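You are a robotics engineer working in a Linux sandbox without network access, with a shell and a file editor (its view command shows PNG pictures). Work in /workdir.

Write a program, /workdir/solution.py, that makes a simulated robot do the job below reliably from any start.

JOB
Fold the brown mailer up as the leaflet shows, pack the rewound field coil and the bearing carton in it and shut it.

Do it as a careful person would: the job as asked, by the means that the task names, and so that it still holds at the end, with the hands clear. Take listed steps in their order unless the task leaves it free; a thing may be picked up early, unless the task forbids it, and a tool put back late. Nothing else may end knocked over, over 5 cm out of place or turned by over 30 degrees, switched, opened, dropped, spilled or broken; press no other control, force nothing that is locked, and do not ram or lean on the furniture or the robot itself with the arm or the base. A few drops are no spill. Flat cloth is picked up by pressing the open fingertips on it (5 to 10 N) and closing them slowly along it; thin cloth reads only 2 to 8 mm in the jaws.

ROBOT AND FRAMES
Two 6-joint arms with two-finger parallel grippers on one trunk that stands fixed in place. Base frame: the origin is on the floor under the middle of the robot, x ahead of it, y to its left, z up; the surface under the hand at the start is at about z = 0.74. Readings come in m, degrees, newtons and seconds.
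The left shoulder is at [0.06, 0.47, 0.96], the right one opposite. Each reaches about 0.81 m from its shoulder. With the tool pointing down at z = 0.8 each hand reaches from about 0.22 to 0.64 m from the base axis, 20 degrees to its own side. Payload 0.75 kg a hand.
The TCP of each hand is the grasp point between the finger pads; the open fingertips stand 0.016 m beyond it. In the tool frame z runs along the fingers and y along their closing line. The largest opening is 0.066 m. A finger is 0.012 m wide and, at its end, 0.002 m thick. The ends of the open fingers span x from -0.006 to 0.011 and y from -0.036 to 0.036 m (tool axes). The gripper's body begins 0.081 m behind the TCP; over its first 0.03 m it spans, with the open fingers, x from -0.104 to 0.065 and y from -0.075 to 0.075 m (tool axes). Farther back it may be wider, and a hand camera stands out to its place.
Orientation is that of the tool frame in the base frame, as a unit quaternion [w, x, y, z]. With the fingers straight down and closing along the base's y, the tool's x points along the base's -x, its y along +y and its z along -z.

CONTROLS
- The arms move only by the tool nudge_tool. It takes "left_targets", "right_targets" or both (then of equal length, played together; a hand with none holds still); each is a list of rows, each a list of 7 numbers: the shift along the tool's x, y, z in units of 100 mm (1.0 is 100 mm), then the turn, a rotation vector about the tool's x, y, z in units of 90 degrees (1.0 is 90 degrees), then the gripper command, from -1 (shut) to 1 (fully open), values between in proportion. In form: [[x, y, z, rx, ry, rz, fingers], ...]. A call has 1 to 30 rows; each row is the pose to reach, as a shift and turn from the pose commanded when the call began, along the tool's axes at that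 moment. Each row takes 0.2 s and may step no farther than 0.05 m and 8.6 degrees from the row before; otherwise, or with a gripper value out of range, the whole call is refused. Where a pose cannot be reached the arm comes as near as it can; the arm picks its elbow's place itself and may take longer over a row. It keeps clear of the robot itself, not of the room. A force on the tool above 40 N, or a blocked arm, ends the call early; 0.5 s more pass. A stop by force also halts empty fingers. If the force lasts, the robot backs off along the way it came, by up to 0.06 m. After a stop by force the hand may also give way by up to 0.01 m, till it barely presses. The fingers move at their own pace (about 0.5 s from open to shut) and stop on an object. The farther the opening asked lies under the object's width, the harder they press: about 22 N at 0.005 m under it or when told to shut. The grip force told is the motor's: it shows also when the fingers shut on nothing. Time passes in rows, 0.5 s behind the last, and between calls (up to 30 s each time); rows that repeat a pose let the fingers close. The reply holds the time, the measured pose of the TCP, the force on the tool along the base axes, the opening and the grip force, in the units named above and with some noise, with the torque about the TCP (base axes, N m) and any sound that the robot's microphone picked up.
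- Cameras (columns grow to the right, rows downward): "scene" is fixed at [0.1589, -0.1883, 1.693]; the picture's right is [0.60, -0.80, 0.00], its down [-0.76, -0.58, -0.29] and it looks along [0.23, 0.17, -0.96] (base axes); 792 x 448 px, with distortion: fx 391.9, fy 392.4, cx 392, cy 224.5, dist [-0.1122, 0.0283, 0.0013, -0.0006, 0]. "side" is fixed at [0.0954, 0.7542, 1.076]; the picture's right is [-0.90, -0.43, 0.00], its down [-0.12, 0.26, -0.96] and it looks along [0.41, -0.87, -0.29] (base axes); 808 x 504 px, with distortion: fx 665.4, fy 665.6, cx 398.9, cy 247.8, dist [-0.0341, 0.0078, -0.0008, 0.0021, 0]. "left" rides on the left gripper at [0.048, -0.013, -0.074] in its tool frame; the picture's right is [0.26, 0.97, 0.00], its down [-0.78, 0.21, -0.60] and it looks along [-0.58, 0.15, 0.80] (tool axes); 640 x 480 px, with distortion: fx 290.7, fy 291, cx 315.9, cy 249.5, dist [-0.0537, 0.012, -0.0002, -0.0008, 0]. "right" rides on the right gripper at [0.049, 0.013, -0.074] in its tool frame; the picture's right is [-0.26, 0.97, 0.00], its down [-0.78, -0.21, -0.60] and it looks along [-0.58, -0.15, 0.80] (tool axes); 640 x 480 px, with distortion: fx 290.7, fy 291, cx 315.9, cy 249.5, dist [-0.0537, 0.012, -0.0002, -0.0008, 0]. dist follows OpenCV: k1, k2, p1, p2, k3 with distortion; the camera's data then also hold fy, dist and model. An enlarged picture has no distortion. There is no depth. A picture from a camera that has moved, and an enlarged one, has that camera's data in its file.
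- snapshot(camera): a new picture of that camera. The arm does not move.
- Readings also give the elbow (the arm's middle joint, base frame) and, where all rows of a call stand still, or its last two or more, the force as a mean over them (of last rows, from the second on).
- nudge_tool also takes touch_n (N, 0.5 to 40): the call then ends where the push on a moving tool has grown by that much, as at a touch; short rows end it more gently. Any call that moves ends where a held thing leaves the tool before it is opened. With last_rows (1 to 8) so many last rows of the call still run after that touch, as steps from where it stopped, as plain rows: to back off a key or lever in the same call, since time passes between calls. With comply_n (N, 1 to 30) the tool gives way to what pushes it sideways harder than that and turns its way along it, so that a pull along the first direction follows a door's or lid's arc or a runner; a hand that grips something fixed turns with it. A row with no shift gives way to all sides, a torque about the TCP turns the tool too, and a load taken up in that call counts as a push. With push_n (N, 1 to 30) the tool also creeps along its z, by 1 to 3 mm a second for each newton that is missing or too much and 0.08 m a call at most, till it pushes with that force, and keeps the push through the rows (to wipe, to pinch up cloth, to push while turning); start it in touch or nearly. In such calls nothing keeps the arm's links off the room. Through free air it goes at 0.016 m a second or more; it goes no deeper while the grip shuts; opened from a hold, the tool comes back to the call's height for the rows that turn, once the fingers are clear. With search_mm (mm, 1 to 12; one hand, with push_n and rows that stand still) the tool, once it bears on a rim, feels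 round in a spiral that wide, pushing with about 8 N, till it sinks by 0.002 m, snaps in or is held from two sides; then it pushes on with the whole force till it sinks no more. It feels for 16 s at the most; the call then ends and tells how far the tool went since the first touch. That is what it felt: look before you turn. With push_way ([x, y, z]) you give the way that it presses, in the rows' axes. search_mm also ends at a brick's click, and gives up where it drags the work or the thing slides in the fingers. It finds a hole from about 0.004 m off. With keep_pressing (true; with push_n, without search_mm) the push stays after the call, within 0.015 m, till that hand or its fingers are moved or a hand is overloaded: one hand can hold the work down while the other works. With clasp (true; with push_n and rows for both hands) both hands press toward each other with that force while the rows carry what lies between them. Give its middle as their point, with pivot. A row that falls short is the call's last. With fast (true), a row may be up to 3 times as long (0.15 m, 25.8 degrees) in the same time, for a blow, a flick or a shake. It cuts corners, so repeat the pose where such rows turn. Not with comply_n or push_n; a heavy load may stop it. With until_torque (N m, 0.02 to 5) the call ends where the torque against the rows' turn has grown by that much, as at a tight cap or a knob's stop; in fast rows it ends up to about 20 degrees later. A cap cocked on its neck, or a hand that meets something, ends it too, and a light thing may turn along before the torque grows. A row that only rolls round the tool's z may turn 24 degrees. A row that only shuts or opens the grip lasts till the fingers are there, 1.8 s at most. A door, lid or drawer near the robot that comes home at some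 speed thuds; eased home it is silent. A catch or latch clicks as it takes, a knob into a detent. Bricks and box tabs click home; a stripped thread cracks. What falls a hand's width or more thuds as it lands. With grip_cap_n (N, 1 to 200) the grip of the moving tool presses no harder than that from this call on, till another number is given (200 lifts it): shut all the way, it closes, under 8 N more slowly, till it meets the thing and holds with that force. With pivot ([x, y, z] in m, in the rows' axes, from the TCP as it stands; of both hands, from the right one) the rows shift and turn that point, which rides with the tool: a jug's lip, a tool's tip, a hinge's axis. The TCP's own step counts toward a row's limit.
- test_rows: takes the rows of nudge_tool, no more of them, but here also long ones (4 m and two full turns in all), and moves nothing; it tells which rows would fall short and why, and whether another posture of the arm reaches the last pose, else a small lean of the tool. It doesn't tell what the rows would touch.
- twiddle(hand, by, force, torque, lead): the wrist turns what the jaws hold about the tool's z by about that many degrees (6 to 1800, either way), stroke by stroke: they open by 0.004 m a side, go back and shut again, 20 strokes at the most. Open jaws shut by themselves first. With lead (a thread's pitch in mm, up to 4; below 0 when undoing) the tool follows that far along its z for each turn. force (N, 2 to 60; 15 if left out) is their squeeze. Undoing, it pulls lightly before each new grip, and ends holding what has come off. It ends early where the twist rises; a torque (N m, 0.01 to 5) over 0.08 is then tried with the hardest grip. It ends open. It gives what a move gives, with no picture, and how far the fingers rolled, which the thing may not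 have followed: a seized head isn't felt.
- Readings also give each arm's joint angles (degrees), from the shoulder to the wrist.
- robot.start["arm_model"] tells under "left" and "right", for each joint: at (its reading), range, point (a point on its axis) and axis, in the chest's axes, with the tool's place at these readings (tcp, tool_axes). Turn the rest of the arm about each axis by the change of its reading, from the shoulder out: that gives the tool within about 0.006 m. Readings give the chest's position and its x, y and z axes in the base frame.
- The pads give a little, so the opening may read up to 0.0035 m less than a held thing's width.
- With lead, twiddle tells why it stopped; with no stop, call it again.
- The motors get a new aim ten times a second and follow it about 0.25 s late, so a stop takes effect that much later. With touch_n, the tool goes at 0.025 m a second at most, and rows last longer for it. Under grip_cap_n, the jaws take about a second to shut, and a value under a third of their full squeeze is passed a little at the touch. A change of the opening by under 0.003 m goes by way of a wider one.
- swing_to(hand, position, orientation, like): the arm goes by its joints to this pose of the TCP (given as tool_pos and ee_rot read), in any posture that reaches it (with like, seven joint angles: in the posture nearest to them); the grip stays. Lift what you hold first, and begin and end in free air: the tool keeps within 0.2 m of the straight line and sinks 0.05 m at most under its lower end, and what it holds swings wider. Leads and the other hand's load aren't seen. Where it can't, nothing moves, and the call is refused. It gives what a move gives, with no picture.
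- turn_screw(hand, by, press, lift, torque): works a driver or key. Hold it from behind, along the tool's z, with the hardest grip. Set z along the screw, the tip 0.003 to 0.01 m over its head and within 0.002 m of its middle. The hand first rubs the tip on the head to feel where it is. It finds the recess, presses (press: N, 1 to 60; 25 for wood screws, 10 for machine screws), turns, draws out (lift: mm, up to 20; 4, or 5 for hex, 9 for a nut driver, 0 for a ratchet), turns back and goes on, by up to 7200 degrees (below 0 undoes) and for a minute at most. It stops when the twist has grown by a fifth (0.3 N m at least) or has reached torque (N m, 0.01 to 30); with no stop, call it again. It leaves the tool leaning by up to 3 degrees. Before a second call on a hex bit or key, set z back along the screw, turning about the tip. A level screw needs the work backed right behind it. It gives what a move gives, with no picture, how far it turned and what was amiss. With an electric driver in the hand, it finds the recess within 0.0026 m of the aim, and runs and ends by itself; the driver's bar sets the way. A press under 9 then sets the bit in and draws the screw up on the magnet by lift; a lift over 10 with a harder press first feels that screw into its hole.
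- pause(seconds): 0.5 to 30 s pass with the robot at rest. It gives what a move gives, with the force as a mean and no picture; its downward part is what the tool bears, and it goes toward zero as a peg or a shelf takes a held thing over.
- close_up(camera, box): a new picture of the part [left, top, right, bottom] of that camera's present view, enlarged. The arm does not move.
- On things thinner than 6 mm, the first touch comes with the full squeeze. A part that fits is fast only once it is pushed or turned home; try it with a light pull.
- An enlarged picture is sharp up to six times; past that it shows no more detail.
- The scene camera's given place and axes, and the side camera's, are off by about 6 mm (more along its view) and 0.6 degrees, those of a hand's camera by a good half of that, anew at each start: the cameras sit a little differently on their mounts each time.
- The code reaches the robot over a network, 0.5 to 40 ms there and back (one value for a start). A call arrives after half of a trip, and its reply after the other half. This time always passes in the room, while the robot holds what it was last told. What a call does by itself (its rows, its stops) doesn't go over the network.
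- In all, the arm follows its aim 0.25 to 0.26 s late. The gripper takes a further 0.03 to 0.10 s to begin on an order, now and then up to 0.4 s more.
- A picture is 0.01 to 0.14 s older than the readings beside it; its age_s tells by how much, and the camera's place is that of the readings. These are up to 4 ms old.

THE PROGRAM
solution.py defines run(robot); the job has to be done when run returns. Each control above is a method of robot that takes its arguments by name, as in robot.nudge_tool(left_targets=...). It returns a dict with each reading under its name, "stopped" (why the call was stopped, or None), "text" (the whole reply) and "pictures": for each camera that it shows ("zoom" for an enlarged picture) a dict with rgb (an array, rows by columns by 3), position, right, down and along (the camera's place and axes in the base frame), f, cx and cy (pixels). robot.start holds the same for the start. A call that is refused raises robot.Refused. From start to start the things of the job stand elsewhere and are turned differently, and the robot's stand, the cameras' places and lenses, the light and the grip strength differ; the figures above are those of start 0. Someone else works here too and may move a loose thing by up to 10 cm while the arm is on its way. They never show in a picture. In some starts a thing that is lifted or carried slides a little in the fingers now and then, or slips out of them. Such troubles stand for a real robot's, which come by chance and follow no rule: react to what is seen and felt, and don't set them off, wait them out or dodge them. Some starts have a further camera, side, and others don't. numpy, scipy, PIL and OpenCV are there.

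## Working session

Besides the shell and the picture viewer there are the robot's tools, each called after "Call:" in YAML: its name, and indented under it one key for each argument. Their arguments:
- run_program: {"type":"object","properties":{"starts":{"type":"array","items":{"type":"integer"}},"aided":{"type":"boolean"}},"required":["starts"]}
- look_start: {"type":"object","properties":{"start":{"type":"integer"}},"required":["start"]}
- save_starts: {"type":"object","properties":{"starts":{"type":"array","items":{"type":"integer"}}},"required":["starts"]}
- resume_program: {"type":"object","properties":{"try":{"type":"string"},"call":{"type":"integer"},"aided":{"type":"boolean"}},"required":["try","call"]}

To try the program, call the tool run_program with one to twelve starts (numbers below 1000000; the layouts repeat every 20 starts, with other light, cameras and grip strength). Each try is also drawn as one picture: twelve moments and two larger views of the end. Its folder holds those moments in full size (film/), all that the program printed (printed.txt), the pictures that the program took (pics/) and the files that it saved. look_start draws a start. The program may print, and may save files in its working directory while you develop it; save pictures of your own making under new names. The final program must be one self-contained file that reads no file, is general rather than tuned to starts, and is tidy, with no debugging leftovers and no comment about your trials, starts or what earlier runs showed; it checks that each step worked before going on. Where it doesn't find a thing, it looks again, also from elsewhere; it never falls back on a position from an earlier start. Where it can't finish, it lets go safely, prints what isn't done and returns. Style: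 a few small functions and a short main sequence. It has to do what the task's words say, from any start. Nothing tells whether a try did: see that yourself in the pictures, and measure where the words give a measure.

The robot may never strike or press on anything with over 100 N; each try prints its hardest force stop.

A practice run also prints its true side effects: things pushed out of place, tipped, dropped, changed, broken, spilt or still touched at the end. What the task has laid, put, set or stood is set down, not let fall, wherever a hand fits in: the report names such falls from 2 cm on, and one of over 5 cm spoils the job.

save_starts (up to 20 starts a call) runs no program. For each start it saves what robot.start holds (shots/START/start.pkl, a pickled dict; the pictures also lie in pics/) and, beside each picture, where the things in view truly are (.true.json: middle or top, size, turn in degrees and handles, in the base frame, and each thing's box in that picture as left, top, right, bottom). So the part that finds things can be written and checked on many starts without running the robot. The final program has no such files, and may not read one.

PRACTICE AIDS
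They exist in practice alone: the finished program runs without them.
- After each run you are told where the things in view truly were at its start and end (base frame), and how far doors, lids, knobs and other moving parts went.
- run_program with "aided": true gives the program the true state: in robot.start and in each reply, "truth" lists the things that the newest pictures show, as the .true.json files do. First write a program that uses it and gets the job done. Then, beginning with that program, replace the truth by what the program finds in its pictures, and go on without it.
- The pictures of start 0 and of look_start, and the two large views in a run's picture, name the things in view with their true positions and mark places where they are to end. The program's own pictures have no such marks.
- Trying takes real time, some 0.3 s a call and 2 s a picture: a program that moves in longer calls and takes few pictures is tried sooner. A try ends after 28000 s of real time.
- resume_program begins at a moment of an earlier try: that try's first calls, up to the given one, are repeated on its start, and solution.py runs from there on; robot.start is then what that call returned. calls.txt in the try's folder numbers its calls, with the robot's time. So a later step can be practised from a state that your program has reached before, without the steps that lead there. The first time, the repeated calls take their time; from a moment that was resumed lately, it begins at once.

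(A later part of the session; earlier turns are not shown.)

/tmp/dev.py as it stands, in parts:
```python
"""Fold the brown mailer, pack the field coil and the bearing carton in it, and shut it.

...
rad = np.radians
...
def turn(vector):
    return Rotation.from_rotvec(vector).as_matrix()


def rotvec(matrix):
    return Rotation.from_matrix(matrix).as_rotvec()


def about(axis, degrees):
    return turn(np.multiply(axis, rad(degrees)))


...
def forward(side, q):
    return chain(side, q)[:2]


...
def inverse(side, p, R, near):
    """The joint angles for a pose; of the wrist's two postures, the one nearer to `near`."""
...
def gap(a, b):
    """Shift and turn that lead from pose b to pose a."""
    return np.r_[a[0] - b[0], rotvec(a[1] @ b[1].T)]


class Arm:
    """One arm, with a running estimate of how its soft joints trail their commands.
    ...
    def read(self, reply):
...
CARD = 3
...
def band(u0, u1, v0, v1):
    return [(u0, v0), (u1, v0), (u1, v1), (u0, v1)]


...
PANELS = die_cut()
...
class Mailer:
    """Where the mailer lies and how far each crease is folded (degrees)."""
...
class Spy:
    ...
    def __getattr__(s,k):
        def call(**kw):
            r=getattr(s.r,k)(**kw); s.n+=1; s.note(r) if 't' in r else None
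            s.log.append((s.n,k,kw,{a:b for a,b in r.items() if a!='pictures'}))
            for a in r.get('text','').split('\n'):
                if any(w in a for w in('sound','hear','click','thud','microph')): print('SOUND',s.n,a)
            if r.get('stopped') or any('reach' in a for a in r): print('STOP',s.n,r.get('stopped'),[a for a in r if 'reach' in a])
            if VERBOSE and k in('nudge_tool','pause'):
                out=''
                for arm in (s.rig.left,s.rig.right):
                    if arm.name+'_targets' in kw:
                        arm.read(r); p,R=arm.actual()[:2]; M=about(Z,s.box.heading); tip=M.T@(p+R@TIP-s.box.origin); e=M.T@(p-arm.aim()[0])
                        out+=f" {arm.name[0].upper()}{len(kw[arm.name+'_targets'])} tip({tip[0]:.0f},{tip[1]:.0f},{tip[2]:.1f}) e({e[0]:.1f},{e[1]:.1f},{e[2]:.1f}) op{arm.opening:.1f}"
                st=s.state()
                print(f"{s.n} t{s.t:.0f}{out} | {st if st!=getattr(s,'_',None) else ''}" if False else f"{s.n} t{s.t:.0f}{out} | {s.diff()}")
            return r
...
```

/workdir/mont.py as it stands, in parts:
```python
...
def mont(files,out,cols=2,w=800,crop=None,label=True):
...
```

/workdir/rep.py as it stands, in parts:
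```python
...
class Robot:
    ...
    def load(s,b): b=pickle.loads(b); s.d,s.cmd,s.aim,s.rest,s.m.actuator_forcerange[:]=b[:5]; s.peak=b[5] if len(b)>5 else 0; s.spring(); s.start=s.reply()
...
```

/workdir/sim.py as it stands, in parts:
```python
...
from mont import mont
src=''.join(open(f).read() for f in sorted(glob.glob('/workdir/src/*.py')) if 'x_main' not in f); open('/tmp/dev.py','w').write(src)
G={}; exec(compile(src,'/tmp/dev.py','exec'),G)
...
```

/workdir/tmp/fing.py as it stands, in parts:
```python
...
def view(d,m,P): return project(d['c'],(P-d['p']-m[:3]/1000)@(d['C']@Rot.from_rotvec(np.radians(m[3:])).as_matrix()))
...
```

View /workdir/tmp/a.png

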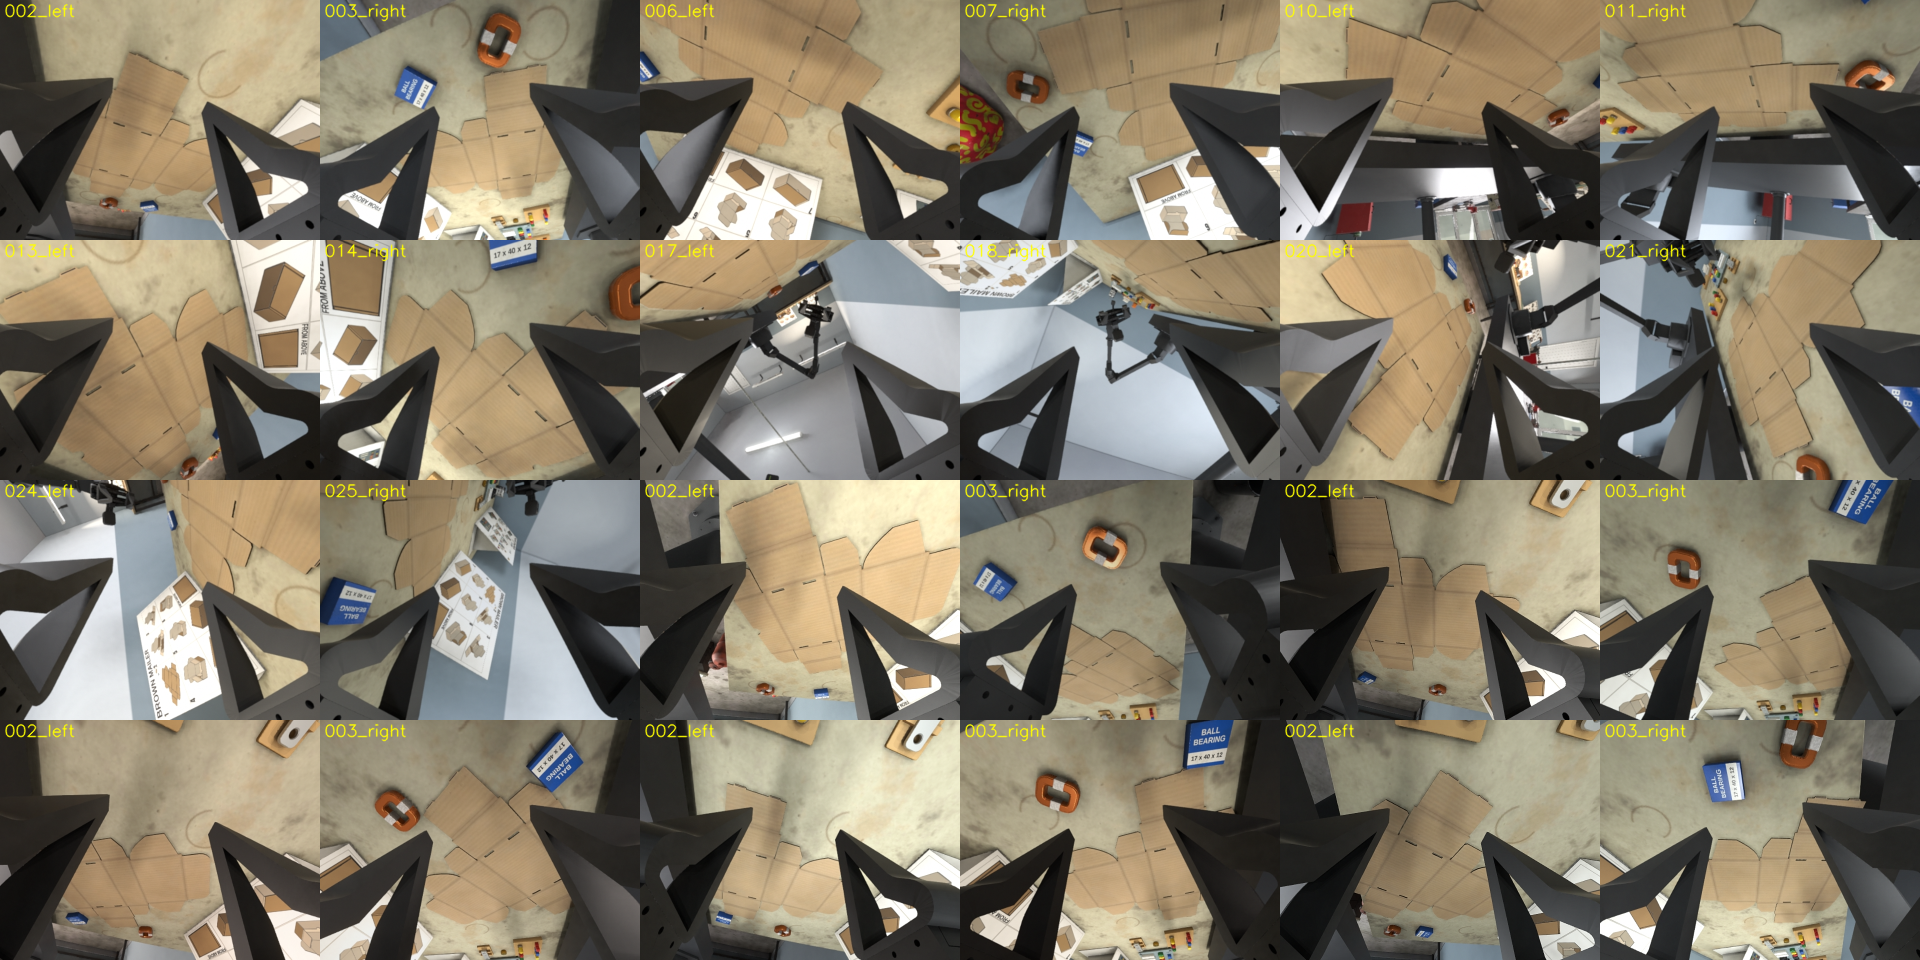

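```bash
cd /workdir && cat > src/c_see.py <<'E'


# ---------------------------------------------------------------- seeing

NAMES = list(PANELS)


def chart():
    """A map of the flat blank that holds each panel's number plus one, 1 mm a pixel."""
    labels = np.zeros((601, 601), "u1")
    for k, (*_, outline) in enumerate(PANELS.values()):
        cv2.fillPoly(labels, [np.int32(16 * (np.array(outline)[:, ::-1] + 300))], k + 1, shift=4)
    return labels


CHART = chart()


def panel_at(points):
    u, v = np.clip(np.rint(points[..., :2] + 300), 0, 600).astype(int).T
    return CHART[u, v].astype(int) - 1


def rims():
    """Points along all outlines: their panel, place and outward direction, and the crease that they lie on (0: none)."""
    found = []
    for k, (parent, *_, outline) in enumerate(PANELS.values()):
        corners = np.c_[outline, np.full(len(outline), CARD / 2)]
        for a, b in zip(corners, np.roll(corners, -1, 0)):
            length = np.linalg.norm(b - a)
            out = np.cross(b - a, Z) / length
            for along in np.linspace(0, 1, int(length / 4) + 2)[1:-1]:
                point = a + (b - a) * along
                beyond = panel_at(point + 1.2 * out)
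                hinged = beyond >= 0 and (NAMES[beyond] == parent or PANELS[NAMES[beyond]][0] == NAMES[k])
                found.append((k, point, out, max(k, beyond) if hinged else 0))
    return map(np.array, zip(*found))


RIM_PANEL, RIM, RIM_OUT, RIM_CREASE = rims()


def unit(vectors):
    return vectors / np.linalg.norm(vectors, axis=-1, keepdims=True)


def stacked(box):
    return [np.array(part) for part in zip(*(box.frames()[name] for name in [None]))] if 0 else [np.array(part) for part in zip(*list(box.frames().values())[1:])]


def carried(frames, panels, points):
    return np.einsum("nij,nj->ni", frames[0][panels], points) + frames[1][panels]


def first_hit(frames, eye, points, own):
    """How far along the way from the eye to each point another panel than its own is met (1: at the point)."""
    nearest = np.full(len(points), np.inf)
    for k, (R, p) in enumerate(zip(*frames)):
        start, way = (eye - p) @ R, (points - eye) @ R
        share = (CARD * (start[2] > CARD / 2) - start[2]) / (way[:, 2] + 1e-9)
        met = (panel_at(start + share[:, None] * way) == k) & (share > 0) & (own != k)
        nearest[met] = np.minimum(nearest, share)[met]
    return nearest


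class View:
    """A picture, and where its camera was."""

    def __init__(self, picture):
        rgb = cv2.GaussianBlur(picture["rgb"].astype("f4"), (0, 0), .6)
        total = rgb.sum(2) + 30
        self.picture, self.light, self.brown = picture, np.log(total), (rgb[..., 0] - rgb[..., 1]) / total
        robot = (total < .5 * np.percentile(total, 75)) & (self.brown < .05)
        self.clear = 1 - cv2.dilate(cv2.morphologyEx(robot.astype("f4"), cv2.MORPH_OPEN, np.ones((5, 5))), np.ones((7, 7)))
        u, _, v = np.linalg.svd(np.c_[picture["right"], picture["down"], picture["along"]])
        self.place, self.axes = 1000 * np.array(picture["position"]), u @ v

    def pixels(self, points):
        c, seen = self.picture, (points - self.place) @ self.axes
        x, y = np.moveaxis(seen[..., :2] / np.maximum(seen[..., 2:], 1), -1, 0)
        k1, k2, p1, p2, k3 = c.get("dist", np.zeros(5))
        r = np.minimum(x * x + y * y, 3)
        gain = 1 + k1 * r + k2 * r ** 2 + k3 * r ** 3
        return np.stack([(x * gain + 2 * p1 * x * y + p2 * (r + 2 * x * x)) * c["f"] + c["cx"],
                         (y * gain + 2 * p2 * x * y + p1 * (r + 2 * y * y)) * c.get("fy", c["f"]) + c["cy"]], -1)

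    def edges(self, box):
        """The rim points in sight: their panels, places on the blank, outward directions in the picture,
        and whether they stand against the background."""
        frames, folds = stacked(box), np.array([box.folds[name] for name in NAMES])
        R, middle = frames[0][RIM_PANEL], carried(frames, RIM_PANEL, RIM)
        ray, out = middle - self.place, np.einsum("nij,nj->ni", R, RIM_OUT)
        across = unit(np.cross(ray, np.cross(R[:, :, 2], out)))
        across *= np.sign((across * out).sum(1))[:, None]
        outermost = CARD / 2 * np.sign((across * R[:, :, 2]).sum(1))[:, None]
        points, far = middle + outermost * R[:, :, 2], np.linalg.norm(ray, axis=1)
        keep = (first_hit(frames, self.place, points, RIM_PANEL) > 1 - 2.5 / far) & ((RIM_CREASE == 0) | (abs(folds[RIM_CREASE]) > 25))
        at = self.pixels(points)
        keep &= sample(self.clear, at) > .5
        tangent = unit(self.pixels(points + np.cross(R[:, :, 2], out)) - at + 1e-9)
        normal = tangent[:, ::-1] * [1, -1]
        normal *= np.sign((normal * (self.pixels(points + across) - at)).sum(1))[:, None]
        free = np.isinf(first_hit(frames, self.place, points + across * far[:, None] / 100, RIM_PANEL))
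        return RIM_PANEL[keep], (RIM + outermost * Z)[keep], normal[keep], free[keep]

    def steps(self, at, normal, free, offsets, width):
        """How much the picture looks like the card's edge (0 to 1) at these offsets from each point."""
        inner, outer = (at[:, None] + normal[:, None] * (offsets + side * width)[:, None] for side in (-1, 1))
        browner = (sample(self.brown, inner) - sample(self.brown, outer)) / .03
        lighter = (sample(self.light, inner) - sample(self.light, outer)) / .3
        step = np.where(free[:, None], browner, np.maximum(abs(browner), abs(lighter)) * INSIDE)
        return np.clip(step, 0, 1) ** 2 * sample(self.clear, inner) * sample(self.clear, outer)
INSIDE=0


def sample(image, at):
    return map_coordinates(image, [at[..., 1], at[..., 0]], order=1)


def align(views, box, place, spread, reaches):
    """Fit the card's edges to the pictures, searching ever fewer pixels round them.

    place(x) sets the box or the cameras; spread is the doubt in x beforehand. Returns x and its information."""
    x, prior = np.zeros(len(spread)), np.diag(1 / np.square(spread))
    for reach in reaches:
        place(x)
        seen, offsets = [view.edges(box) for view in views], np.linspace(-2.5, 2.5, 41) * reach

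        def pixels(x):
            place(x)
            frames = stacked(box)
            return [view.pixels(carried(frames, panels, points)) for view, (panels, points, *_) in zip(views, seen)]
        at, normals = pixels(x), np.vstack([edges[2] for edges in seen])
        J = np.array([((np.vstack(pixels(x + dx / 100)) - np.vstack(at)) * normals).sum(1) for dx in np.diag(spread)]).T * 100 / spread
        steps = np.vstack([view.steps(p, *edges[2:], offsets, max(reach / 4, 1)) for view, p, edges in zip(views, at, seen)])
        change = np.zeros_like(x)
        for _ in range(8):
            belief = steps * np.exp(-((offsets - (J @ change)[:, None]) / reach) ** 2 / 2)
            weight = belief.sum(1) / (belief.sum(1) + 1) / max(reach / 2, 1) ** 2
            information = J.T * weight @ J + prior
            change = np.linalg.solve(information, J.T @ (weight * (belief @ offsets) / (belief.sum(1) + 1e-9)) - prior @ x)
        x = x + change
    place(x)
    return x, information
E
python3 - <<'E'
s=open('/workdir/src/c_see.py').read()
s=s.replace("return [np.array(part) for part in zip(*(box.frames()[name] for name in [None]))] if 0 else [","return [")
open('/workdir/src/c_see.py','w').write(s)
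E
cat > lib.py <<'E'
import glob,pickle,os,sys,numpy as np
src=''.join(open(f).read() for f in sorted(glob.glob('/workdir/src/*.py')) if 'x_main' not in f); open('/tmp/dev.py','w').write(src)
exec(compile(src,'/tmp/dev.py','exec'))
np.set_printoptions(precision=2,suppress=True,linewidth=190)
def draw(view,box,k=1,crop=False):
    im=cv2.resize(np.ascontiguousarray(view.picture['rgb'][...,::-1]),None,fx=k,fy=k,interpolation=cv2.INTER_CUBIC); pn,pts,n,free=view.edges(box); at=view.pixels(carried(stacked(box),pn,pts))
    for p,f in zip(at,free): cv2.circle(im,tuple(np.int32(((p+.5)*k-.5)*16)),int(10*k**.5),(0,255,0) if f else (255,255,0),-1,cv2.LINE_AA,4)
    if crop:
        c=np.int32(np.clip(np.median(at,0),crop,np.array(view.brown.shape[::-1])-crop)*k); r=int(crop*k); im=im[c[1]-r:c[1]+r,c[0]-r:c[0]+r]
    return im
E
cat > tmp/t1.py <<'E'
import sys; sys.path.insert(0,'.')
from lib import *; from mont import mont; import time
ims=[]
for d in sorted(glob.glob('runs/048*')):
    start,out=pickle.load(open(d+'/survey.pkl','rb')); m=[t for t in start['truth'] if t['name']=='brown mailer'][0]
    box=Mailer(np.r_[np.array(m['centre'][:2])*1000,740],(m['yaw']+270)%360-180); t=time.time(); line=''
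    for c,r in out:
        v=View(r['pictures'][c]); p0,R0=v.place,v.axes
        def place(x): v.place,v.axes=p0+x[:3],turn(x[3:])@R0
        x,I=align([v],box,place,np.r_[[10]*3,rad([4]*3)],[20,20,14,10,7,5,3,2,1.5,1.5])
        pn,pts,n,free=v.edges(box); s=v.steps(v.pixels(carried(stacked(box),pn,pts)),n,free,np.array([0.]),1.5)[free,0]
        line+=f' {c[0]}{len(s)}:{s.mean():.2f}'
        if s.mean()<.6: ims.append(draw(v,box))
    print(d[-7:],f'{time.time()-t:.0f}s',line)
mont(ims[:12],'tmp/a.png',4,480)
E
python3 tmp/t1.py 2>&1 | tail -20
```

```text
_start0 7s  l293:0.83 r312:0.87 s356:0.89 l235:0.84 r227:0.86 l165:0.82 r202:0.86 l254:0.74 r292:0.80 l222:0.24 r255:0.43 l251:0.83 r280:0.84 l198:0.72 r258:0.29 l292:0.83 r311:0.88
start13 6s  l261:0.83 r284:0.76 s205:0.91 l151:0.83 r197:0.69 l201:0.82 r182:0.75 l189:0.79 r204:0.75 l178:0.81 r168:0.76 l305:0.81 r258:0.76 l168:0.84 r177:0.81 l255:0.84 r285:0.77
start15 7s  l245:0.75 r272:0.78 s363:0.64 l202:0.78 r207:0.74 l166:0.83 r151:0.85 l162:0.80 r192:0.74 l208:0.75 r186:0.79 l274:0.76 r261:0.77 l171:0.77 r188:0.78 l249:0.75 r273:0.79
start19 6s  l264:0.81 r267:0.83 s335:0.86 l218:0.85 r194:0.80 l191:0.84 r194:0.86 l223:0.80 r267:0.82 l208:0.92 r253:0.33 l273:0.86 r300:0.83 l191:0.89 r175:0.85 l260:0.82 r261:0.86
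_start3 7s  l255:0.78 r253:0.68 s363:0.89 l209:0.66 r217:0.67 l230:0.74 r226:0.66 l306:0.71 r276:0.67 l212:0.78 r218:0.70 l332:0.78 r334:0.67 l170:0.84 r195:0.74 l253:0.80 r253:0.69
_start4 7s  l304:0.82 r288:0.82 s366:0.86 l280:0.79 r149:0.78 l164:0.84 r127:0.74 l160:0.68 r293:0.77 l113:0.92 r230:0.41 l148:0.89 r256:0.77 l171:0.72 r225:0.43 l308:0.82 r285:0.81
_start5 7s  l256:0.84 r250:0.80 s356:0.71 l207:0.82 r141:0.75 l163:0.86 r180:0.82 l170:0.80 r121:0.86 l174:0.21 r246:0.75 l358:0.12 r249:0.79 l193:0.16 r190:0.80 l256:0.86 r250:0.80
_start8 7s  l251:0.80 r242:0.73 s242:0.91 l199:0.81 r211:0.70 l176:0.87 r178:0.71 l222:0.80 r264:0.72 l199:0.81 r203:0.55 l292:0.84 r231:0.67 l213:0.83 r155:0.73 l251:0.80 r241:0.75
```

View /workdir/tmp/a.png

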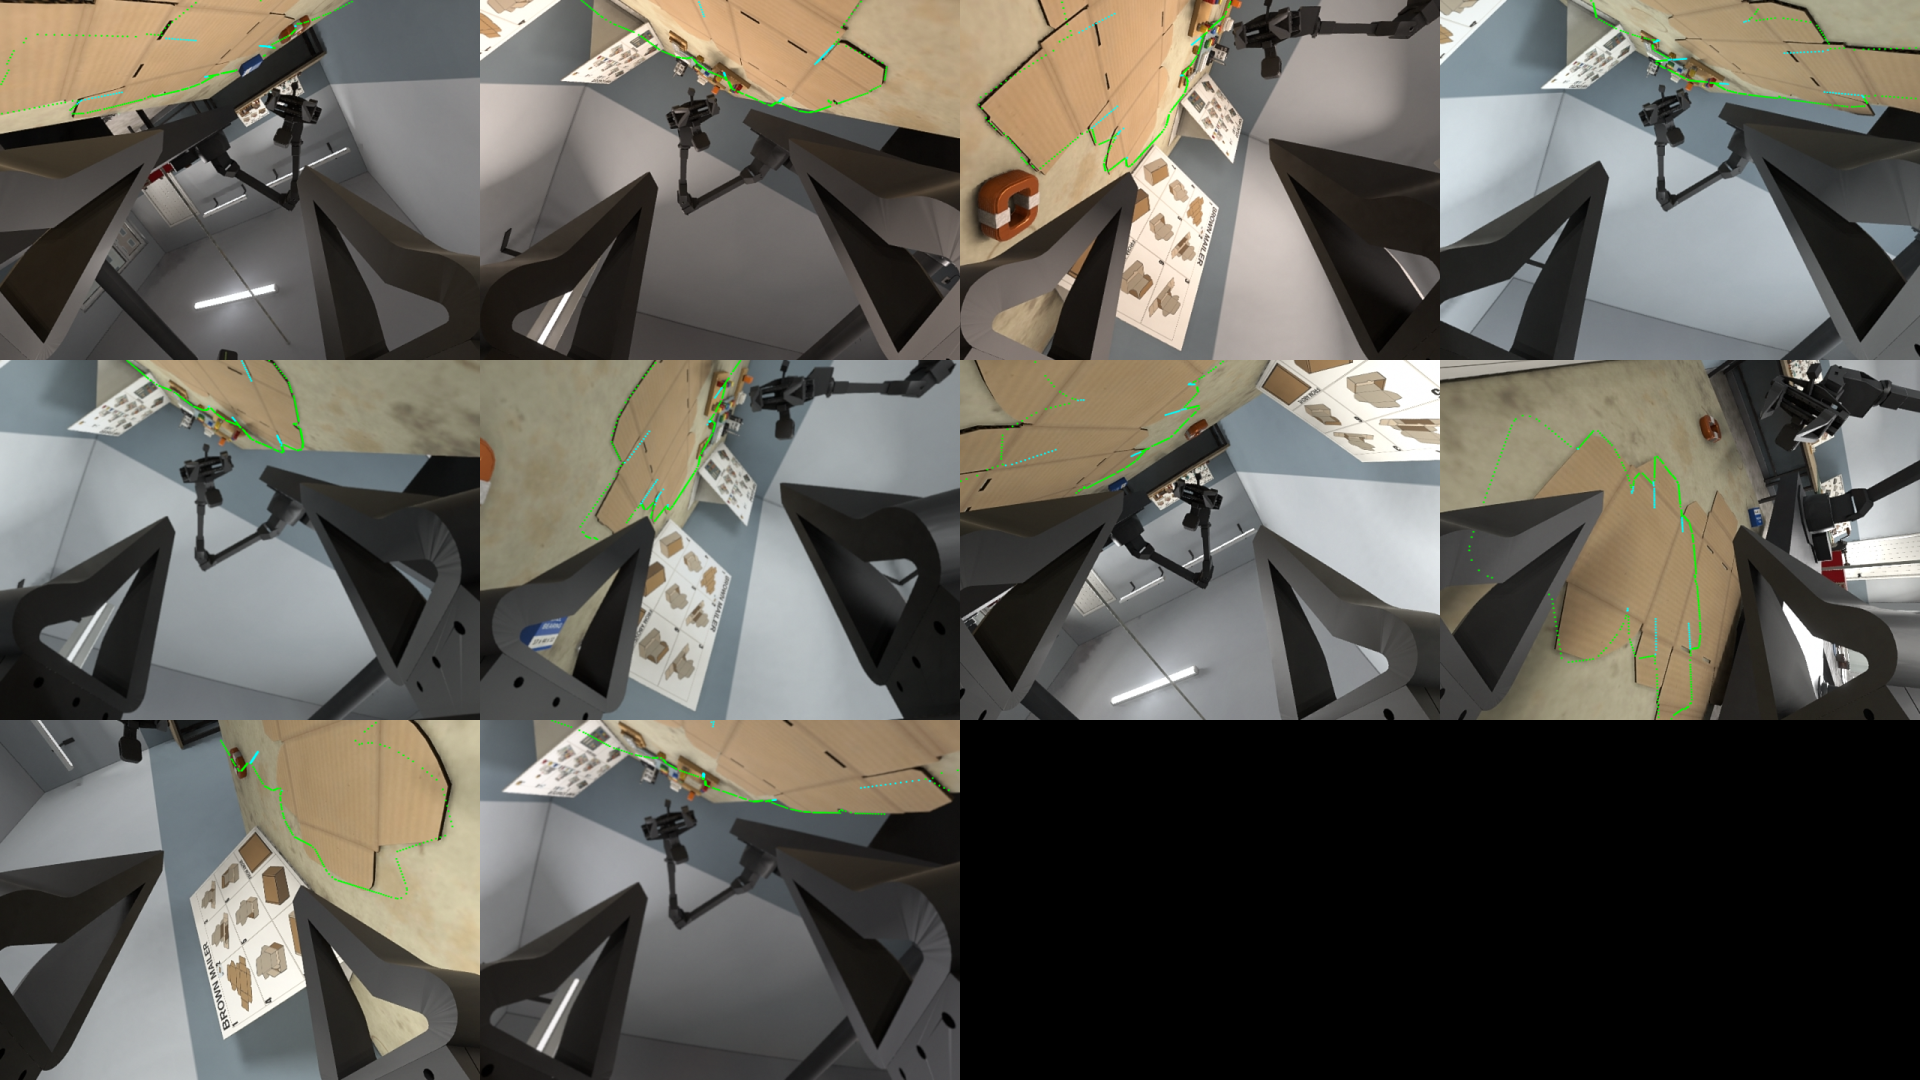

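```bash
cd /workdir && cat > tmp/t2.py <<'E'
import sys; sys.path.insert(0,'.')
from lib import *; from mont import mont; import time,lib
MODE=sys.argv[1]
def edges(self, box):
        frames, folds = stacked(box), np.array([box.folds[name] for name in NAMES])
        R, middle = frames[0][RIM_PANEL], carried(frames, RIM_PANEL, RIM)
        ray, out = middle - self.place, np.einsum("nij,nj->ni", R, RIM_OUT)
        across = unit(np.cross(ray, np.cross(R[:, :, 2], out)))
        across *= np.sign((across * out).sum(1))[:, None]
        outermost = CARD / 2 * np.sign((across * R[:, :, 2]).sum(1))[:, None]
        if 'top' in MODE: outermost=abs(outermost)
        if 'mid' in MODE: outermost=np.maximum(outermost,0)
        points, far = middle + outermost * R[:, :, 2], np.linalg.norm(ray, axis=1)
        keep = (RIM_CREASE == 0)
        at = self.pixels(points)
        keep &= sample(self.clear, at) > .5
        tangent = unit(self.pixels(points + np.cross(R[:, :, 2], out)) - at + 1e-9)
        normal = tangent[:, ::-1] * [1, -1]
        normal *= np.sign((normal * (self.pixels(points + across) - at)).sum(1))[:, None]
        free = np.isinf(first_hit(frames, self.place, points + across * far[:, None] / 100, RIM_PANEL))
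        return RIM_PANEL[keep], (RIM + outermost * Z)[keep], normal[keep], free[keep]
View.edges=edges
allr=[]
for d in sorted(glob.glob('runs/048*')):
    start,out=pickle.load(open(d+'/survey.pkl','rb')); m=[t for t in start['truth'] if t['name']=='brown mailer'][0]
    box=Mailer(np.r_[np.array(m['centre'][:2])*1000,740],(m['yaw']+270)%360-180); O=[]
    def cam(x,o):
        k=12*(o['side']<0); p,R=forward(o['side'],o['q']+x[k:k+6]); M=about(Z,-x[26])
        return box.origin+M@(p+R@(o['mp']+x[k+6:k+9])-box.origin-np.r_[x[24:26],0]),M@turn(R@x[k+9:k+12])@R@o['mR']
    sp=np.r_[np.tile(np.r_[rad([2]*6),[2.5]*3,rad([.25]*3)],2),30,30,3]; x=np.zeros(27)
    for c,r in out:
        if c=='scene': continue
        v=View(r['pictures'][c]); a=Arm(c,r); p,R=forward(a.side,a.q); o=dict(side=a.side,q=a.q,mp=R.T@(v.place-p),mR=R.T@v.axes)
        if 'f' in MODE.split('_'): T=np.exp(v.light); v.brown=v.brown*T/cv2.GaussianBlur(cv2.dilate(T,np.ones((5,5))),(0,0),3)
        p0,R0=cam(x,o)
        def place(x): v.place,v.axes=p0+x[:3],turn(x[3:])@R0
        _,I=align([v],box,place,np.r_[[10]*3,rad([4]*3)],[20,20,14,10,7,5,3,2,1.5,1.5] if len(O)<6 else [10,7,5,3,2,1.5,1.5])
        pn,pts,n,free=v.edges(box); s=v.steps(v.pixels(carried(stacked(box),pn,pts)),n,free,np.array([0.]),1.5)[free,0].mean()
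        if s<.5: continue
        o.update(m=(v.place,v.axes),W=np.linalg.cholesky(np.linalg.inv(np.linalg.inv(I)+np.diag(np.r_[[.3]*3,rad([.08]*3)])**2)).T); O.append(o)
        fit=least_squares(lambda x:np.r_[np.concatenate([o['W']@gap(cam(x,o),o['m']) for o in O]),x/sp],x,x_scale=sp,loss='soft_l1',f_scale=2); x=fit.x
    E=np.array([gap(cam(x,o),o['m'])*([1]*3+[57.3]*3) for o in O]); allr.append(E)
    print(d[-7:],len(O),'chi',round(fit.fun[:-27].std(),2),'mm',E[:,:3].std().round(2),'deg',E[:,3:].std().round(2),'box',x[24:],'L',np.degrees(x[:6]),'R',np.degrees(x[12:18]))
E
(python3 tmp/t2.py outer > tmp/o1.txt 2>&1; python3 tmp/t2.py f_top > tmp/o3.txt 2>&1) & (python3 tmp/t2.py mid > tmp/o2.txt 2>&1; python3 tmp/t2.py top > tmp/o4.txt 2>&1); wait; tail -n 8 tmp/o[1-4].txt
```

```text
==> tmp/o1.txt <==
                                ~~~^^^^^
  File "/tmp/dev.py", line 110, in __init__
    self.read(reply)
    ~~~~~~~~~^^^^^^^
  File "/tmp/dev.py", line 114, in read
    q = rad(np.delete(reply[self.name + "_joint angles"], 2)) * [self.side * -1, 1, 1, self.side * -1, 1, self.side * -1]
                      ~~~~~^^^^^^^^^^^^^^^^^^^^^^^^^^^^^
KeyError: 'left_joint angles'

==> tmp/o2.txt <==
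                                ~~~^^^^^
  File "/tmp/dev.py", line 110, in __init__
    self.read(reply)
    ~~~~~~~~~^^^^^^^
  File "/tmp/dev.py", line 114, in read
    q = rad(np.delete(reply[self.name + "_joint angles"], 2)) * [self.side * -1, 1, 1, self.side * -1, 1, self.side * -1]
                      ~~~~~^^^^^^^^^^^^^^^^^^^^^^^^^^^^^
KeyError: 'left_joint angles'

==> tmp/o3.txt <==
                                ~~~^^^^^
  File "/tmp/dev.py", line 110, in __init__
    self.read(reply)
    ~~~~~~~~~^^^^^^^
  File "/tmp/dev.py", line 114, in read
    q = rad(np.delete(reply[self.name + "_joint angles"], 2)) * [self.side * -1, 1, 1, self.side * -1, 1, self.side * -1]
                      ~~~~~^^^^^^^^^^^^^^^^^^^^^^^^^^^^^
KeyError: 'left_joint angles'

==> tmp/o4.txt <==
                                ~~~^^^^^
  File "/tmp/dev.py", line 110, in __init__
    self.read(reply)
    ~~~~~~~~~^^^^^^^
  File "/tmp/dev.py", line 114, in read
    q = rad(np.delete(reply[self.name + "_joint angles"], 2)) * [self.side * -1, 1, 1, self.side * -1, 1, self.side * -1]
                      ~~~~~^^^^^^^^^^^^^^^^^^^^^^^^^^^^^
KeyError: 'left_joint angles'
```

```bash
cd /workdir && python3 - <<'E'
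import sys; sys.path.insert(0,'.')
from lib import *
start,out=pickle.load(open('runs/048_start3/survey.pkl','rb')); print(out[0][1].keys()); print(out[0][1]['text'][:600])
log=pickle.load(open('runs/048_start3/log.pkl','rb')); print(log[0][3].keys()); print(log[0][3]['text'][:900])
last=None;k=0
for n,call,kw,r in log:
    if call=='nudge_tool': last=r
    else:
        c,s=out[k]; k+=1
        if c=='scene': continue
        a=Arm(c,last); p,R=forward(a.side,a.q); v=View(s['pictures'][c]); print(c,R.T@(v.place-p),np.degrees(rotvec(R.T@v.axes)),s['pictures'][c]['age_s'],s.get('t'),last['t'])
E
```

```text
dict_keys(['stopped', 'text', 'taken', 'truth', 'pictures'])
taken
dict_keys(['stopped', 'text', 't', 'left_tool_pos', 'left_ee_rot', 'left_contact_force', 'left_torque', 'left_opening', 'left_grip_force', 'left_joint angles', 'left_elbow', 'right_tool_pos', 'right_ee_rot', 'right_contact_force', 'right_torque', 'right_opening', 'right_grip_force', 'right_joint angles', 'right_elbow', "left joints allow a turn about the tool's z of", "right joints allow a turn about the tool's z of", 'chest position', 'chest axes', 'truth'])
t: 3.5
left_tool_pos: [0.3481, 0.2699, 0.8985]
left_ee_rot: [0.001, 0.708, 0.706, -0.002]
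left_contact_force: [6.6, -5.2, -2.4]
left_torque: [0.23, 0.21, -0.03]
left_opening: 0.0662
left_grip_force: 0.0
left_joint angles: [34.6, 6.4, 0.0, 114.3, 0.3, 59.3, -55.7]
left_elbow: [0.1345, 0.4131, 1.251]
right_tool_pos: [0.3494, -0.2302, 0.8988]
right_ee_rot: [-0.003, -0.705, 0.709, 0.003]
right_contact_force: [0.5, 0.6, 3.7]
right_torque: [-0.1, 0.17, -0.05]
right_opening: 0.0661
right_grip_force: 0.0
right_joint angles: [39.5, 10.8, 0.0, 108.1, 0.4, 61.5, -50.4]
right_elbow: [0.1513, -0.3978, 1.2446]
left joints allow a turn about the tool's z of: [120.0, -230.0]
right joints allow a turn about the tool's z of: [220.0, -120.0]
chest position: [0.0001, 0.0, 0.9599]
chest axes: [[1.0, 0.0, 0.0], [0.0, 1.0, 0.0], [0.0, 0.0, 1.0]]
left [ 48.3  -13.1  -73.72] [-31.14 -23.94  72.39] 0.026 None 3.5
right [ 48.33  13.31 -72.9 ] [-25.81 -33.39 100.73] 0.031 None 3.5
left [ 48.78 -13.17 -73.4 ] [-31.26 -23.95  72.33] 0.022 None 7.0
right [ 49.14  13.11 -73.15] [-25.78 -33.37 100.75] 0.017 None 7.0
left [ 48.47 -12.53 -73.49] [-31.2  -23.97  72.33] 0.04 None 12.9
right [ 48.33  12.47 -72.87] [-25.72 -33.44 100.78] 0.035 None 12.9
left [ 48.16 -12.91 -73.62] [-31.1  -23.99  72.42] 0.041 None 16.1
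right [ 48.01  13.28 -73.35] [-25.74 -33.47 100.82] 0.023 None 16.1
left [ 48.78 -13.23 -73.85] [-31.12 -23.91  72.41] 0.045 None 20.6
right [ 48.66  13.63 -73.3 ] [-25.78 -33.44 100.78] 0.017 None 20.6
left [ 48.28 -13.11 -73.62] [-31.13 -24.04  72.32] 0.029 None 24.2
right [ 47.72  13.   -73.39] [-25.64 -33.47 100.79] 0.035 None 24.2
left [ 48.9  -12.4  -73.71] [-31.3  -23.91  72.42] 0.05 None 30.7
right [ 49.03  12.53 -73.69] [-25.73 -33.37 100.86] 0.045 None 30.7
left [ 48.2  -13.   -73.67] [-31.16 -23.93  72.39] 0.051 None 37.4
right [ 48.17  13.24 -72.89] [-25.78 -33.44 100.76] 0.046 None 37.4
```

```bash
cd /workdir && python3 - <<'E'
s=open('tmp/t2.py').read()
s=s.replace("v=View(r['pictures'][c]); a=Arm(c,r); p,R=forward(a.side,a.q); o=dict(side=a.side,q=a.q,mp=R.T@(v.place-p),mR=R.T@v.axes)",
"""a=Arm(c,start); v=View(start['pictures'][c]); p,R=forward(a.side,a.q); mp,mR=R.T@(v.place-p),R.T@v.axes
        v=View(r['pictures'][c]); R=v.axes@mR.T; o=dict(side=a.side,q=inverse(a.side,v.place-R@mp,R,Arm(c,R0s[id(r)]).q),mp=mp,mR=mR)""")
s=s.replace("    def cam(x,o):","""    R0s={}; k=0
    for n,call,kw,r in pickle.load(open(d+'/log.pkl','rb')):
        if call=='nudge_tool': last=r
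        else: R0s[id(out[k][1])]=last; k+=1
    def cam(x,o):""")
open('tmp/t2.py','w').write(s)
E
(python3 tmp/t2.py outer > tmp/o1.txt 2>&1; python3 tmp/t2.py f_top > tmp/o3.txt 2>&1) & (python3 tmp/t2.py mid > tmp/o2.txt 2>&1; python3 tmp/t2.py top > tmp/o4.txt 2>&1); wait; tail -n 8 tmp/o[1-4].txt
```

```text
==> tmp/o1.txt <==
_start0 16 chi 1.2 mm 1.03 deg 0.15 box [1.8  0.68 0.15] L [-1.48  0.64 -0.94  3.79  0.04  1.93] R [-0.16 -0.15  0.14  0.57 -0.48 -2.54]
start13 16 chi 0.93 mm 1.18 deg 0.15 box [-5.38 -1.87  0.08] L [ 0.66 -0.07  0.09 -2.62  1.63 -5.05] R [ 0.49 -0.24  0.32 -0.88  0.77 -1.65]
start15 16 chi 0.82 mm 0.56 deg 0.1 box [-5.22  0.32  0.16] L [ 1.24 -0.02 -0.   -2.66  2.63 -0.63] R [ 0.47 -0.34  0.46  0.36 -0.34  2.33]
start19 16 chi 0.94 mm 0.67 deg 0.1 box [ 0.76  1.34 -0.16] L [ 0.05 -0.09  0.1  -0.02 -0.13  4.82] R [-0.8  -0.07  0.02  2.74 -0.48  1.9 ]
_start3 16 chi 1.15 mm 0.67 deg 0.11 box [-2.14  0.83  0.07] L [ 0.29 -0.26  0.55 -1.24 -0.52 -0.33] R [-1.15 -0.5   0.58  3.54  0.19 -0.  ]
_start4 16 chi 1.14 mm 1.01 deg 0.17 box [0.85 1.95 0.47] L [-0.05 -0.25  0.49  0.41 -0.84 -0.65] R [-0.17 -0.29  0.58  0.19 -0.87 -2.46]
_start5 16 chi 1.0 mm 0.91 deg 0.14 box [-8.16  0.05  0.6 ] L [ 2.37 -0.4   0.48 -4.68  3.63  1.93] R [ 0.91 -0.3   0.41 -0.45 -0.59 -2.51]
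_start8 16 chi 1.23 mm 0.78 deg 0.16 box [1.51 0.43 0.38] L [ 1.52 -0.51  0.77 -3.39 -0.44 -0.76] R [ 1.04 -0.11  0.14 -2.11 -1.42  1.5 ]

==> tmp/o2.txt <==
_start0 16 chi 1.44 mm 0.95 deg 0.17 box [1.11 0.71 0.11] L [-1.58  0.43 -0.83  3.84  0.1   1.9 ] R [-0.06 -0.32  0.21  0.53 -0.4  -2.39]
start13 16 chi 1.02 mm 1.36 deg 0.18 box [-6.48 -1.33  0.22] L [ 0.59 -0.31  0.3  -2.62  1.72 -5.22] R [ 0.7  -0.31  0.31 -0.94  0.83 -1.57]
start15 16 chi 1.04 mm 0.9 deg 0.15 box [-6.38 -0.11  0.2 ] L [ 1.06 -0.29  0.1  -2.61  2.74 -0.83] R [ 0.58 -0.59  0.63  0.29 -0.25  2.4 ]
start19 16 chi 0.9 mm 0.6 deg 0.11 box [-0.14  0.87 -0.24] L [-0.12 -0.21  0.11  0.03 -0.07  4.72] R [-0.73 -0.36  0.2   2.72 -0.38  2.04]
_start3 16 chi 0.96 mm 0.91 deg 0.1 box [-2.69  0.49  0.06] L [ 0.17 -0.42  0.58 -1.19 -0.41 -0.44] R [-1.08 -0.72  0.69  3.48  0.27  0.1 ]
_start4 16 chi 1.32 mm 1.2 deg 0.19 box [-0.51  1.01  0.39] L [-0.26 -0.34  0.5   0.42 -0.75 -0.73] R [-0.09 -0.54  0.78  0.19 -0.78 -2.31]
_start5 16 chi 0.9 mm 0.73 deg 0.12 box [-9.3  -0.27  0.7 ] L [ 2.23 -0.59  0.6  -4.68  3.72  1.69] R [ 1.08 -0.49  0.48 -0.54 -0.5  -2.43]
_start8 16 chi 1.45 mm 0.98 deg 0.21 box [0.78 0.86 0.37] L [ 1.42 -0.68  0.84 -3.34 -0.36 -0.85] R [ 1.16 -0.27  0.19 -2.12 -1.34  1.64]

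==> tmp/o3.txt <==
_start0 16 chi 1.04 mm 0.71 deg 0.12 box [1.38 0.67 0.07] L [-1.46  0.38 -0.73  3.81  0.04  2.03] R [-0.22 -0.37  0.37  0.61 -0.5  -2.54]
start13 16 chi 0.93 mm 1.18 deg 0.15 box [-6.23 -1.47  0.1 ] L [ 0.67 -0.27  0.28 -2.63  1.66 -5.1 ] R [ 0.57 -0.3   0.38 -0.89  0.79 -1.63]
start15 16 chi 0.84 mm 0.64 deg 0.11 box [-7.    0.13  0.16] L [ 1.08 -0.31  0.2  -2.62  2.72 -0.78] R [ 0.56 -0.63  0.74  0.34 -0.27  2.41]
start19 16 chi 0.91 mm 0.8 deg 0.11 box [-0.32  0.65 -0.21] L [-0.08 -0.21  0.17  0.01 -0.11  4.76] R [-0.77 -0.38  0.26  2.71 -0.4   1.97]
_start3 16 chi 0.97 mm 0.73 deg 0.08 box [-2.76  0.26  0.05] L [ 0.22 -0.43  0.62 -1.22 -0.46 -0.38] R [-1.15 -0.77  0.78  3.49  0.25  0.02]
_start4 16 chi 1.26 mm 1.17 deg 0.2 box [-0.22  1.08  0.36] L [-0.21 -0.35  0.53  0.42 -0.78 -0.68] R [-0.14 -0.57  0.82  0.2  -0.78 -2.33]
_start5 16 chi 0.83 mm 0.71 deg 0.11 box [-9.22 -0.32  0.65] L [ 2.29 -0.6   0.65 -4.7   3.67  1.79] R [ 1.01 -0.51  0.54 -0.52 -0.52 -2.45]
_start8 16 chi 1.26 mm 0.78 deg 0.17 box [0.23 0.36 0.35] L [ 1.4  -0.7   0.91 -3.37 -0.37 -0.83] R [ 1.11 -0.33  0.34 -2.11 -1.35  1.61]

==> tmp/o4.txt <==
_start0 16 chi 1.98 mm 1.36 deg 0.22 box [0.56 0.71 0.06] L [-1.67  0.25 -0.76  3.91  0.16  1.87] R [ 0.04 -0.49  0.28  0.49 -0.32 -2.25]
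start13 16 chi 1.37 mm 1.73 deg 0.24 box [-7.74 -0.6   0.34] L [ 0.52 -0.59  0.55 -2.6   1.81 -5.37] R [ 0.94 -0.4   0.31 -1.    0.88 -1.46]
start15 16 chi 1.64 mm 1.39 deg 0.24 box [-7.57 -0.45  0.21] L [ 0.88 -0.55  0.22 -2.55  2.87 -1.02] R [ 0.71 -0.82  0.79  0.21 -0.17  2.5 ]
start19 16 chi 1.42 mm 1.17 deg 0.19 box [-1.1   0.49 -0.32] L [-0.3  -0.35  0.17  0.08 -0.01  4.62] R [-0.65 -0.63  0.36  2.66 -0.26  2.19]
_start3 16 chi 1.33 mm 1.57 deg 0.17 box [-3.26  0.19  0.04] L [ 0.04 -0.59  0.62 -1.14 -0.34 -0.56] R [-1.02 -0.96  0.82  3.42  0.34  0.19]
_start4 16 chi 1.62 mm 1.52 deg 0.22 box [-1.7   0.12  0.3 ] L [-0.44 -0.4   0.51  0.42 -0.7  -0.79] R [-0.03 -0.78  0.97  0.2  -0.7  -2.19]
_start5 16 chi 1.33 mm 1.06 deg 0.16 box [-10.38  -0.78   0.8 ] L [ 2.07 -0.78  0.72 -4.67  3.83  1.45] R [ 1.23 -0.69  0.56 -0.64 -0.39 -2.37]
_start8 16 chi 2.0 mm 1.66 deg 0.3 box [-0.19  1.38  0.36] L [ 1.3  -0.88  0.94 -3.24 -0.25 -0.97] R [ 1.32 -0.38  0.21 -2.14 -1.26  1.84]
```

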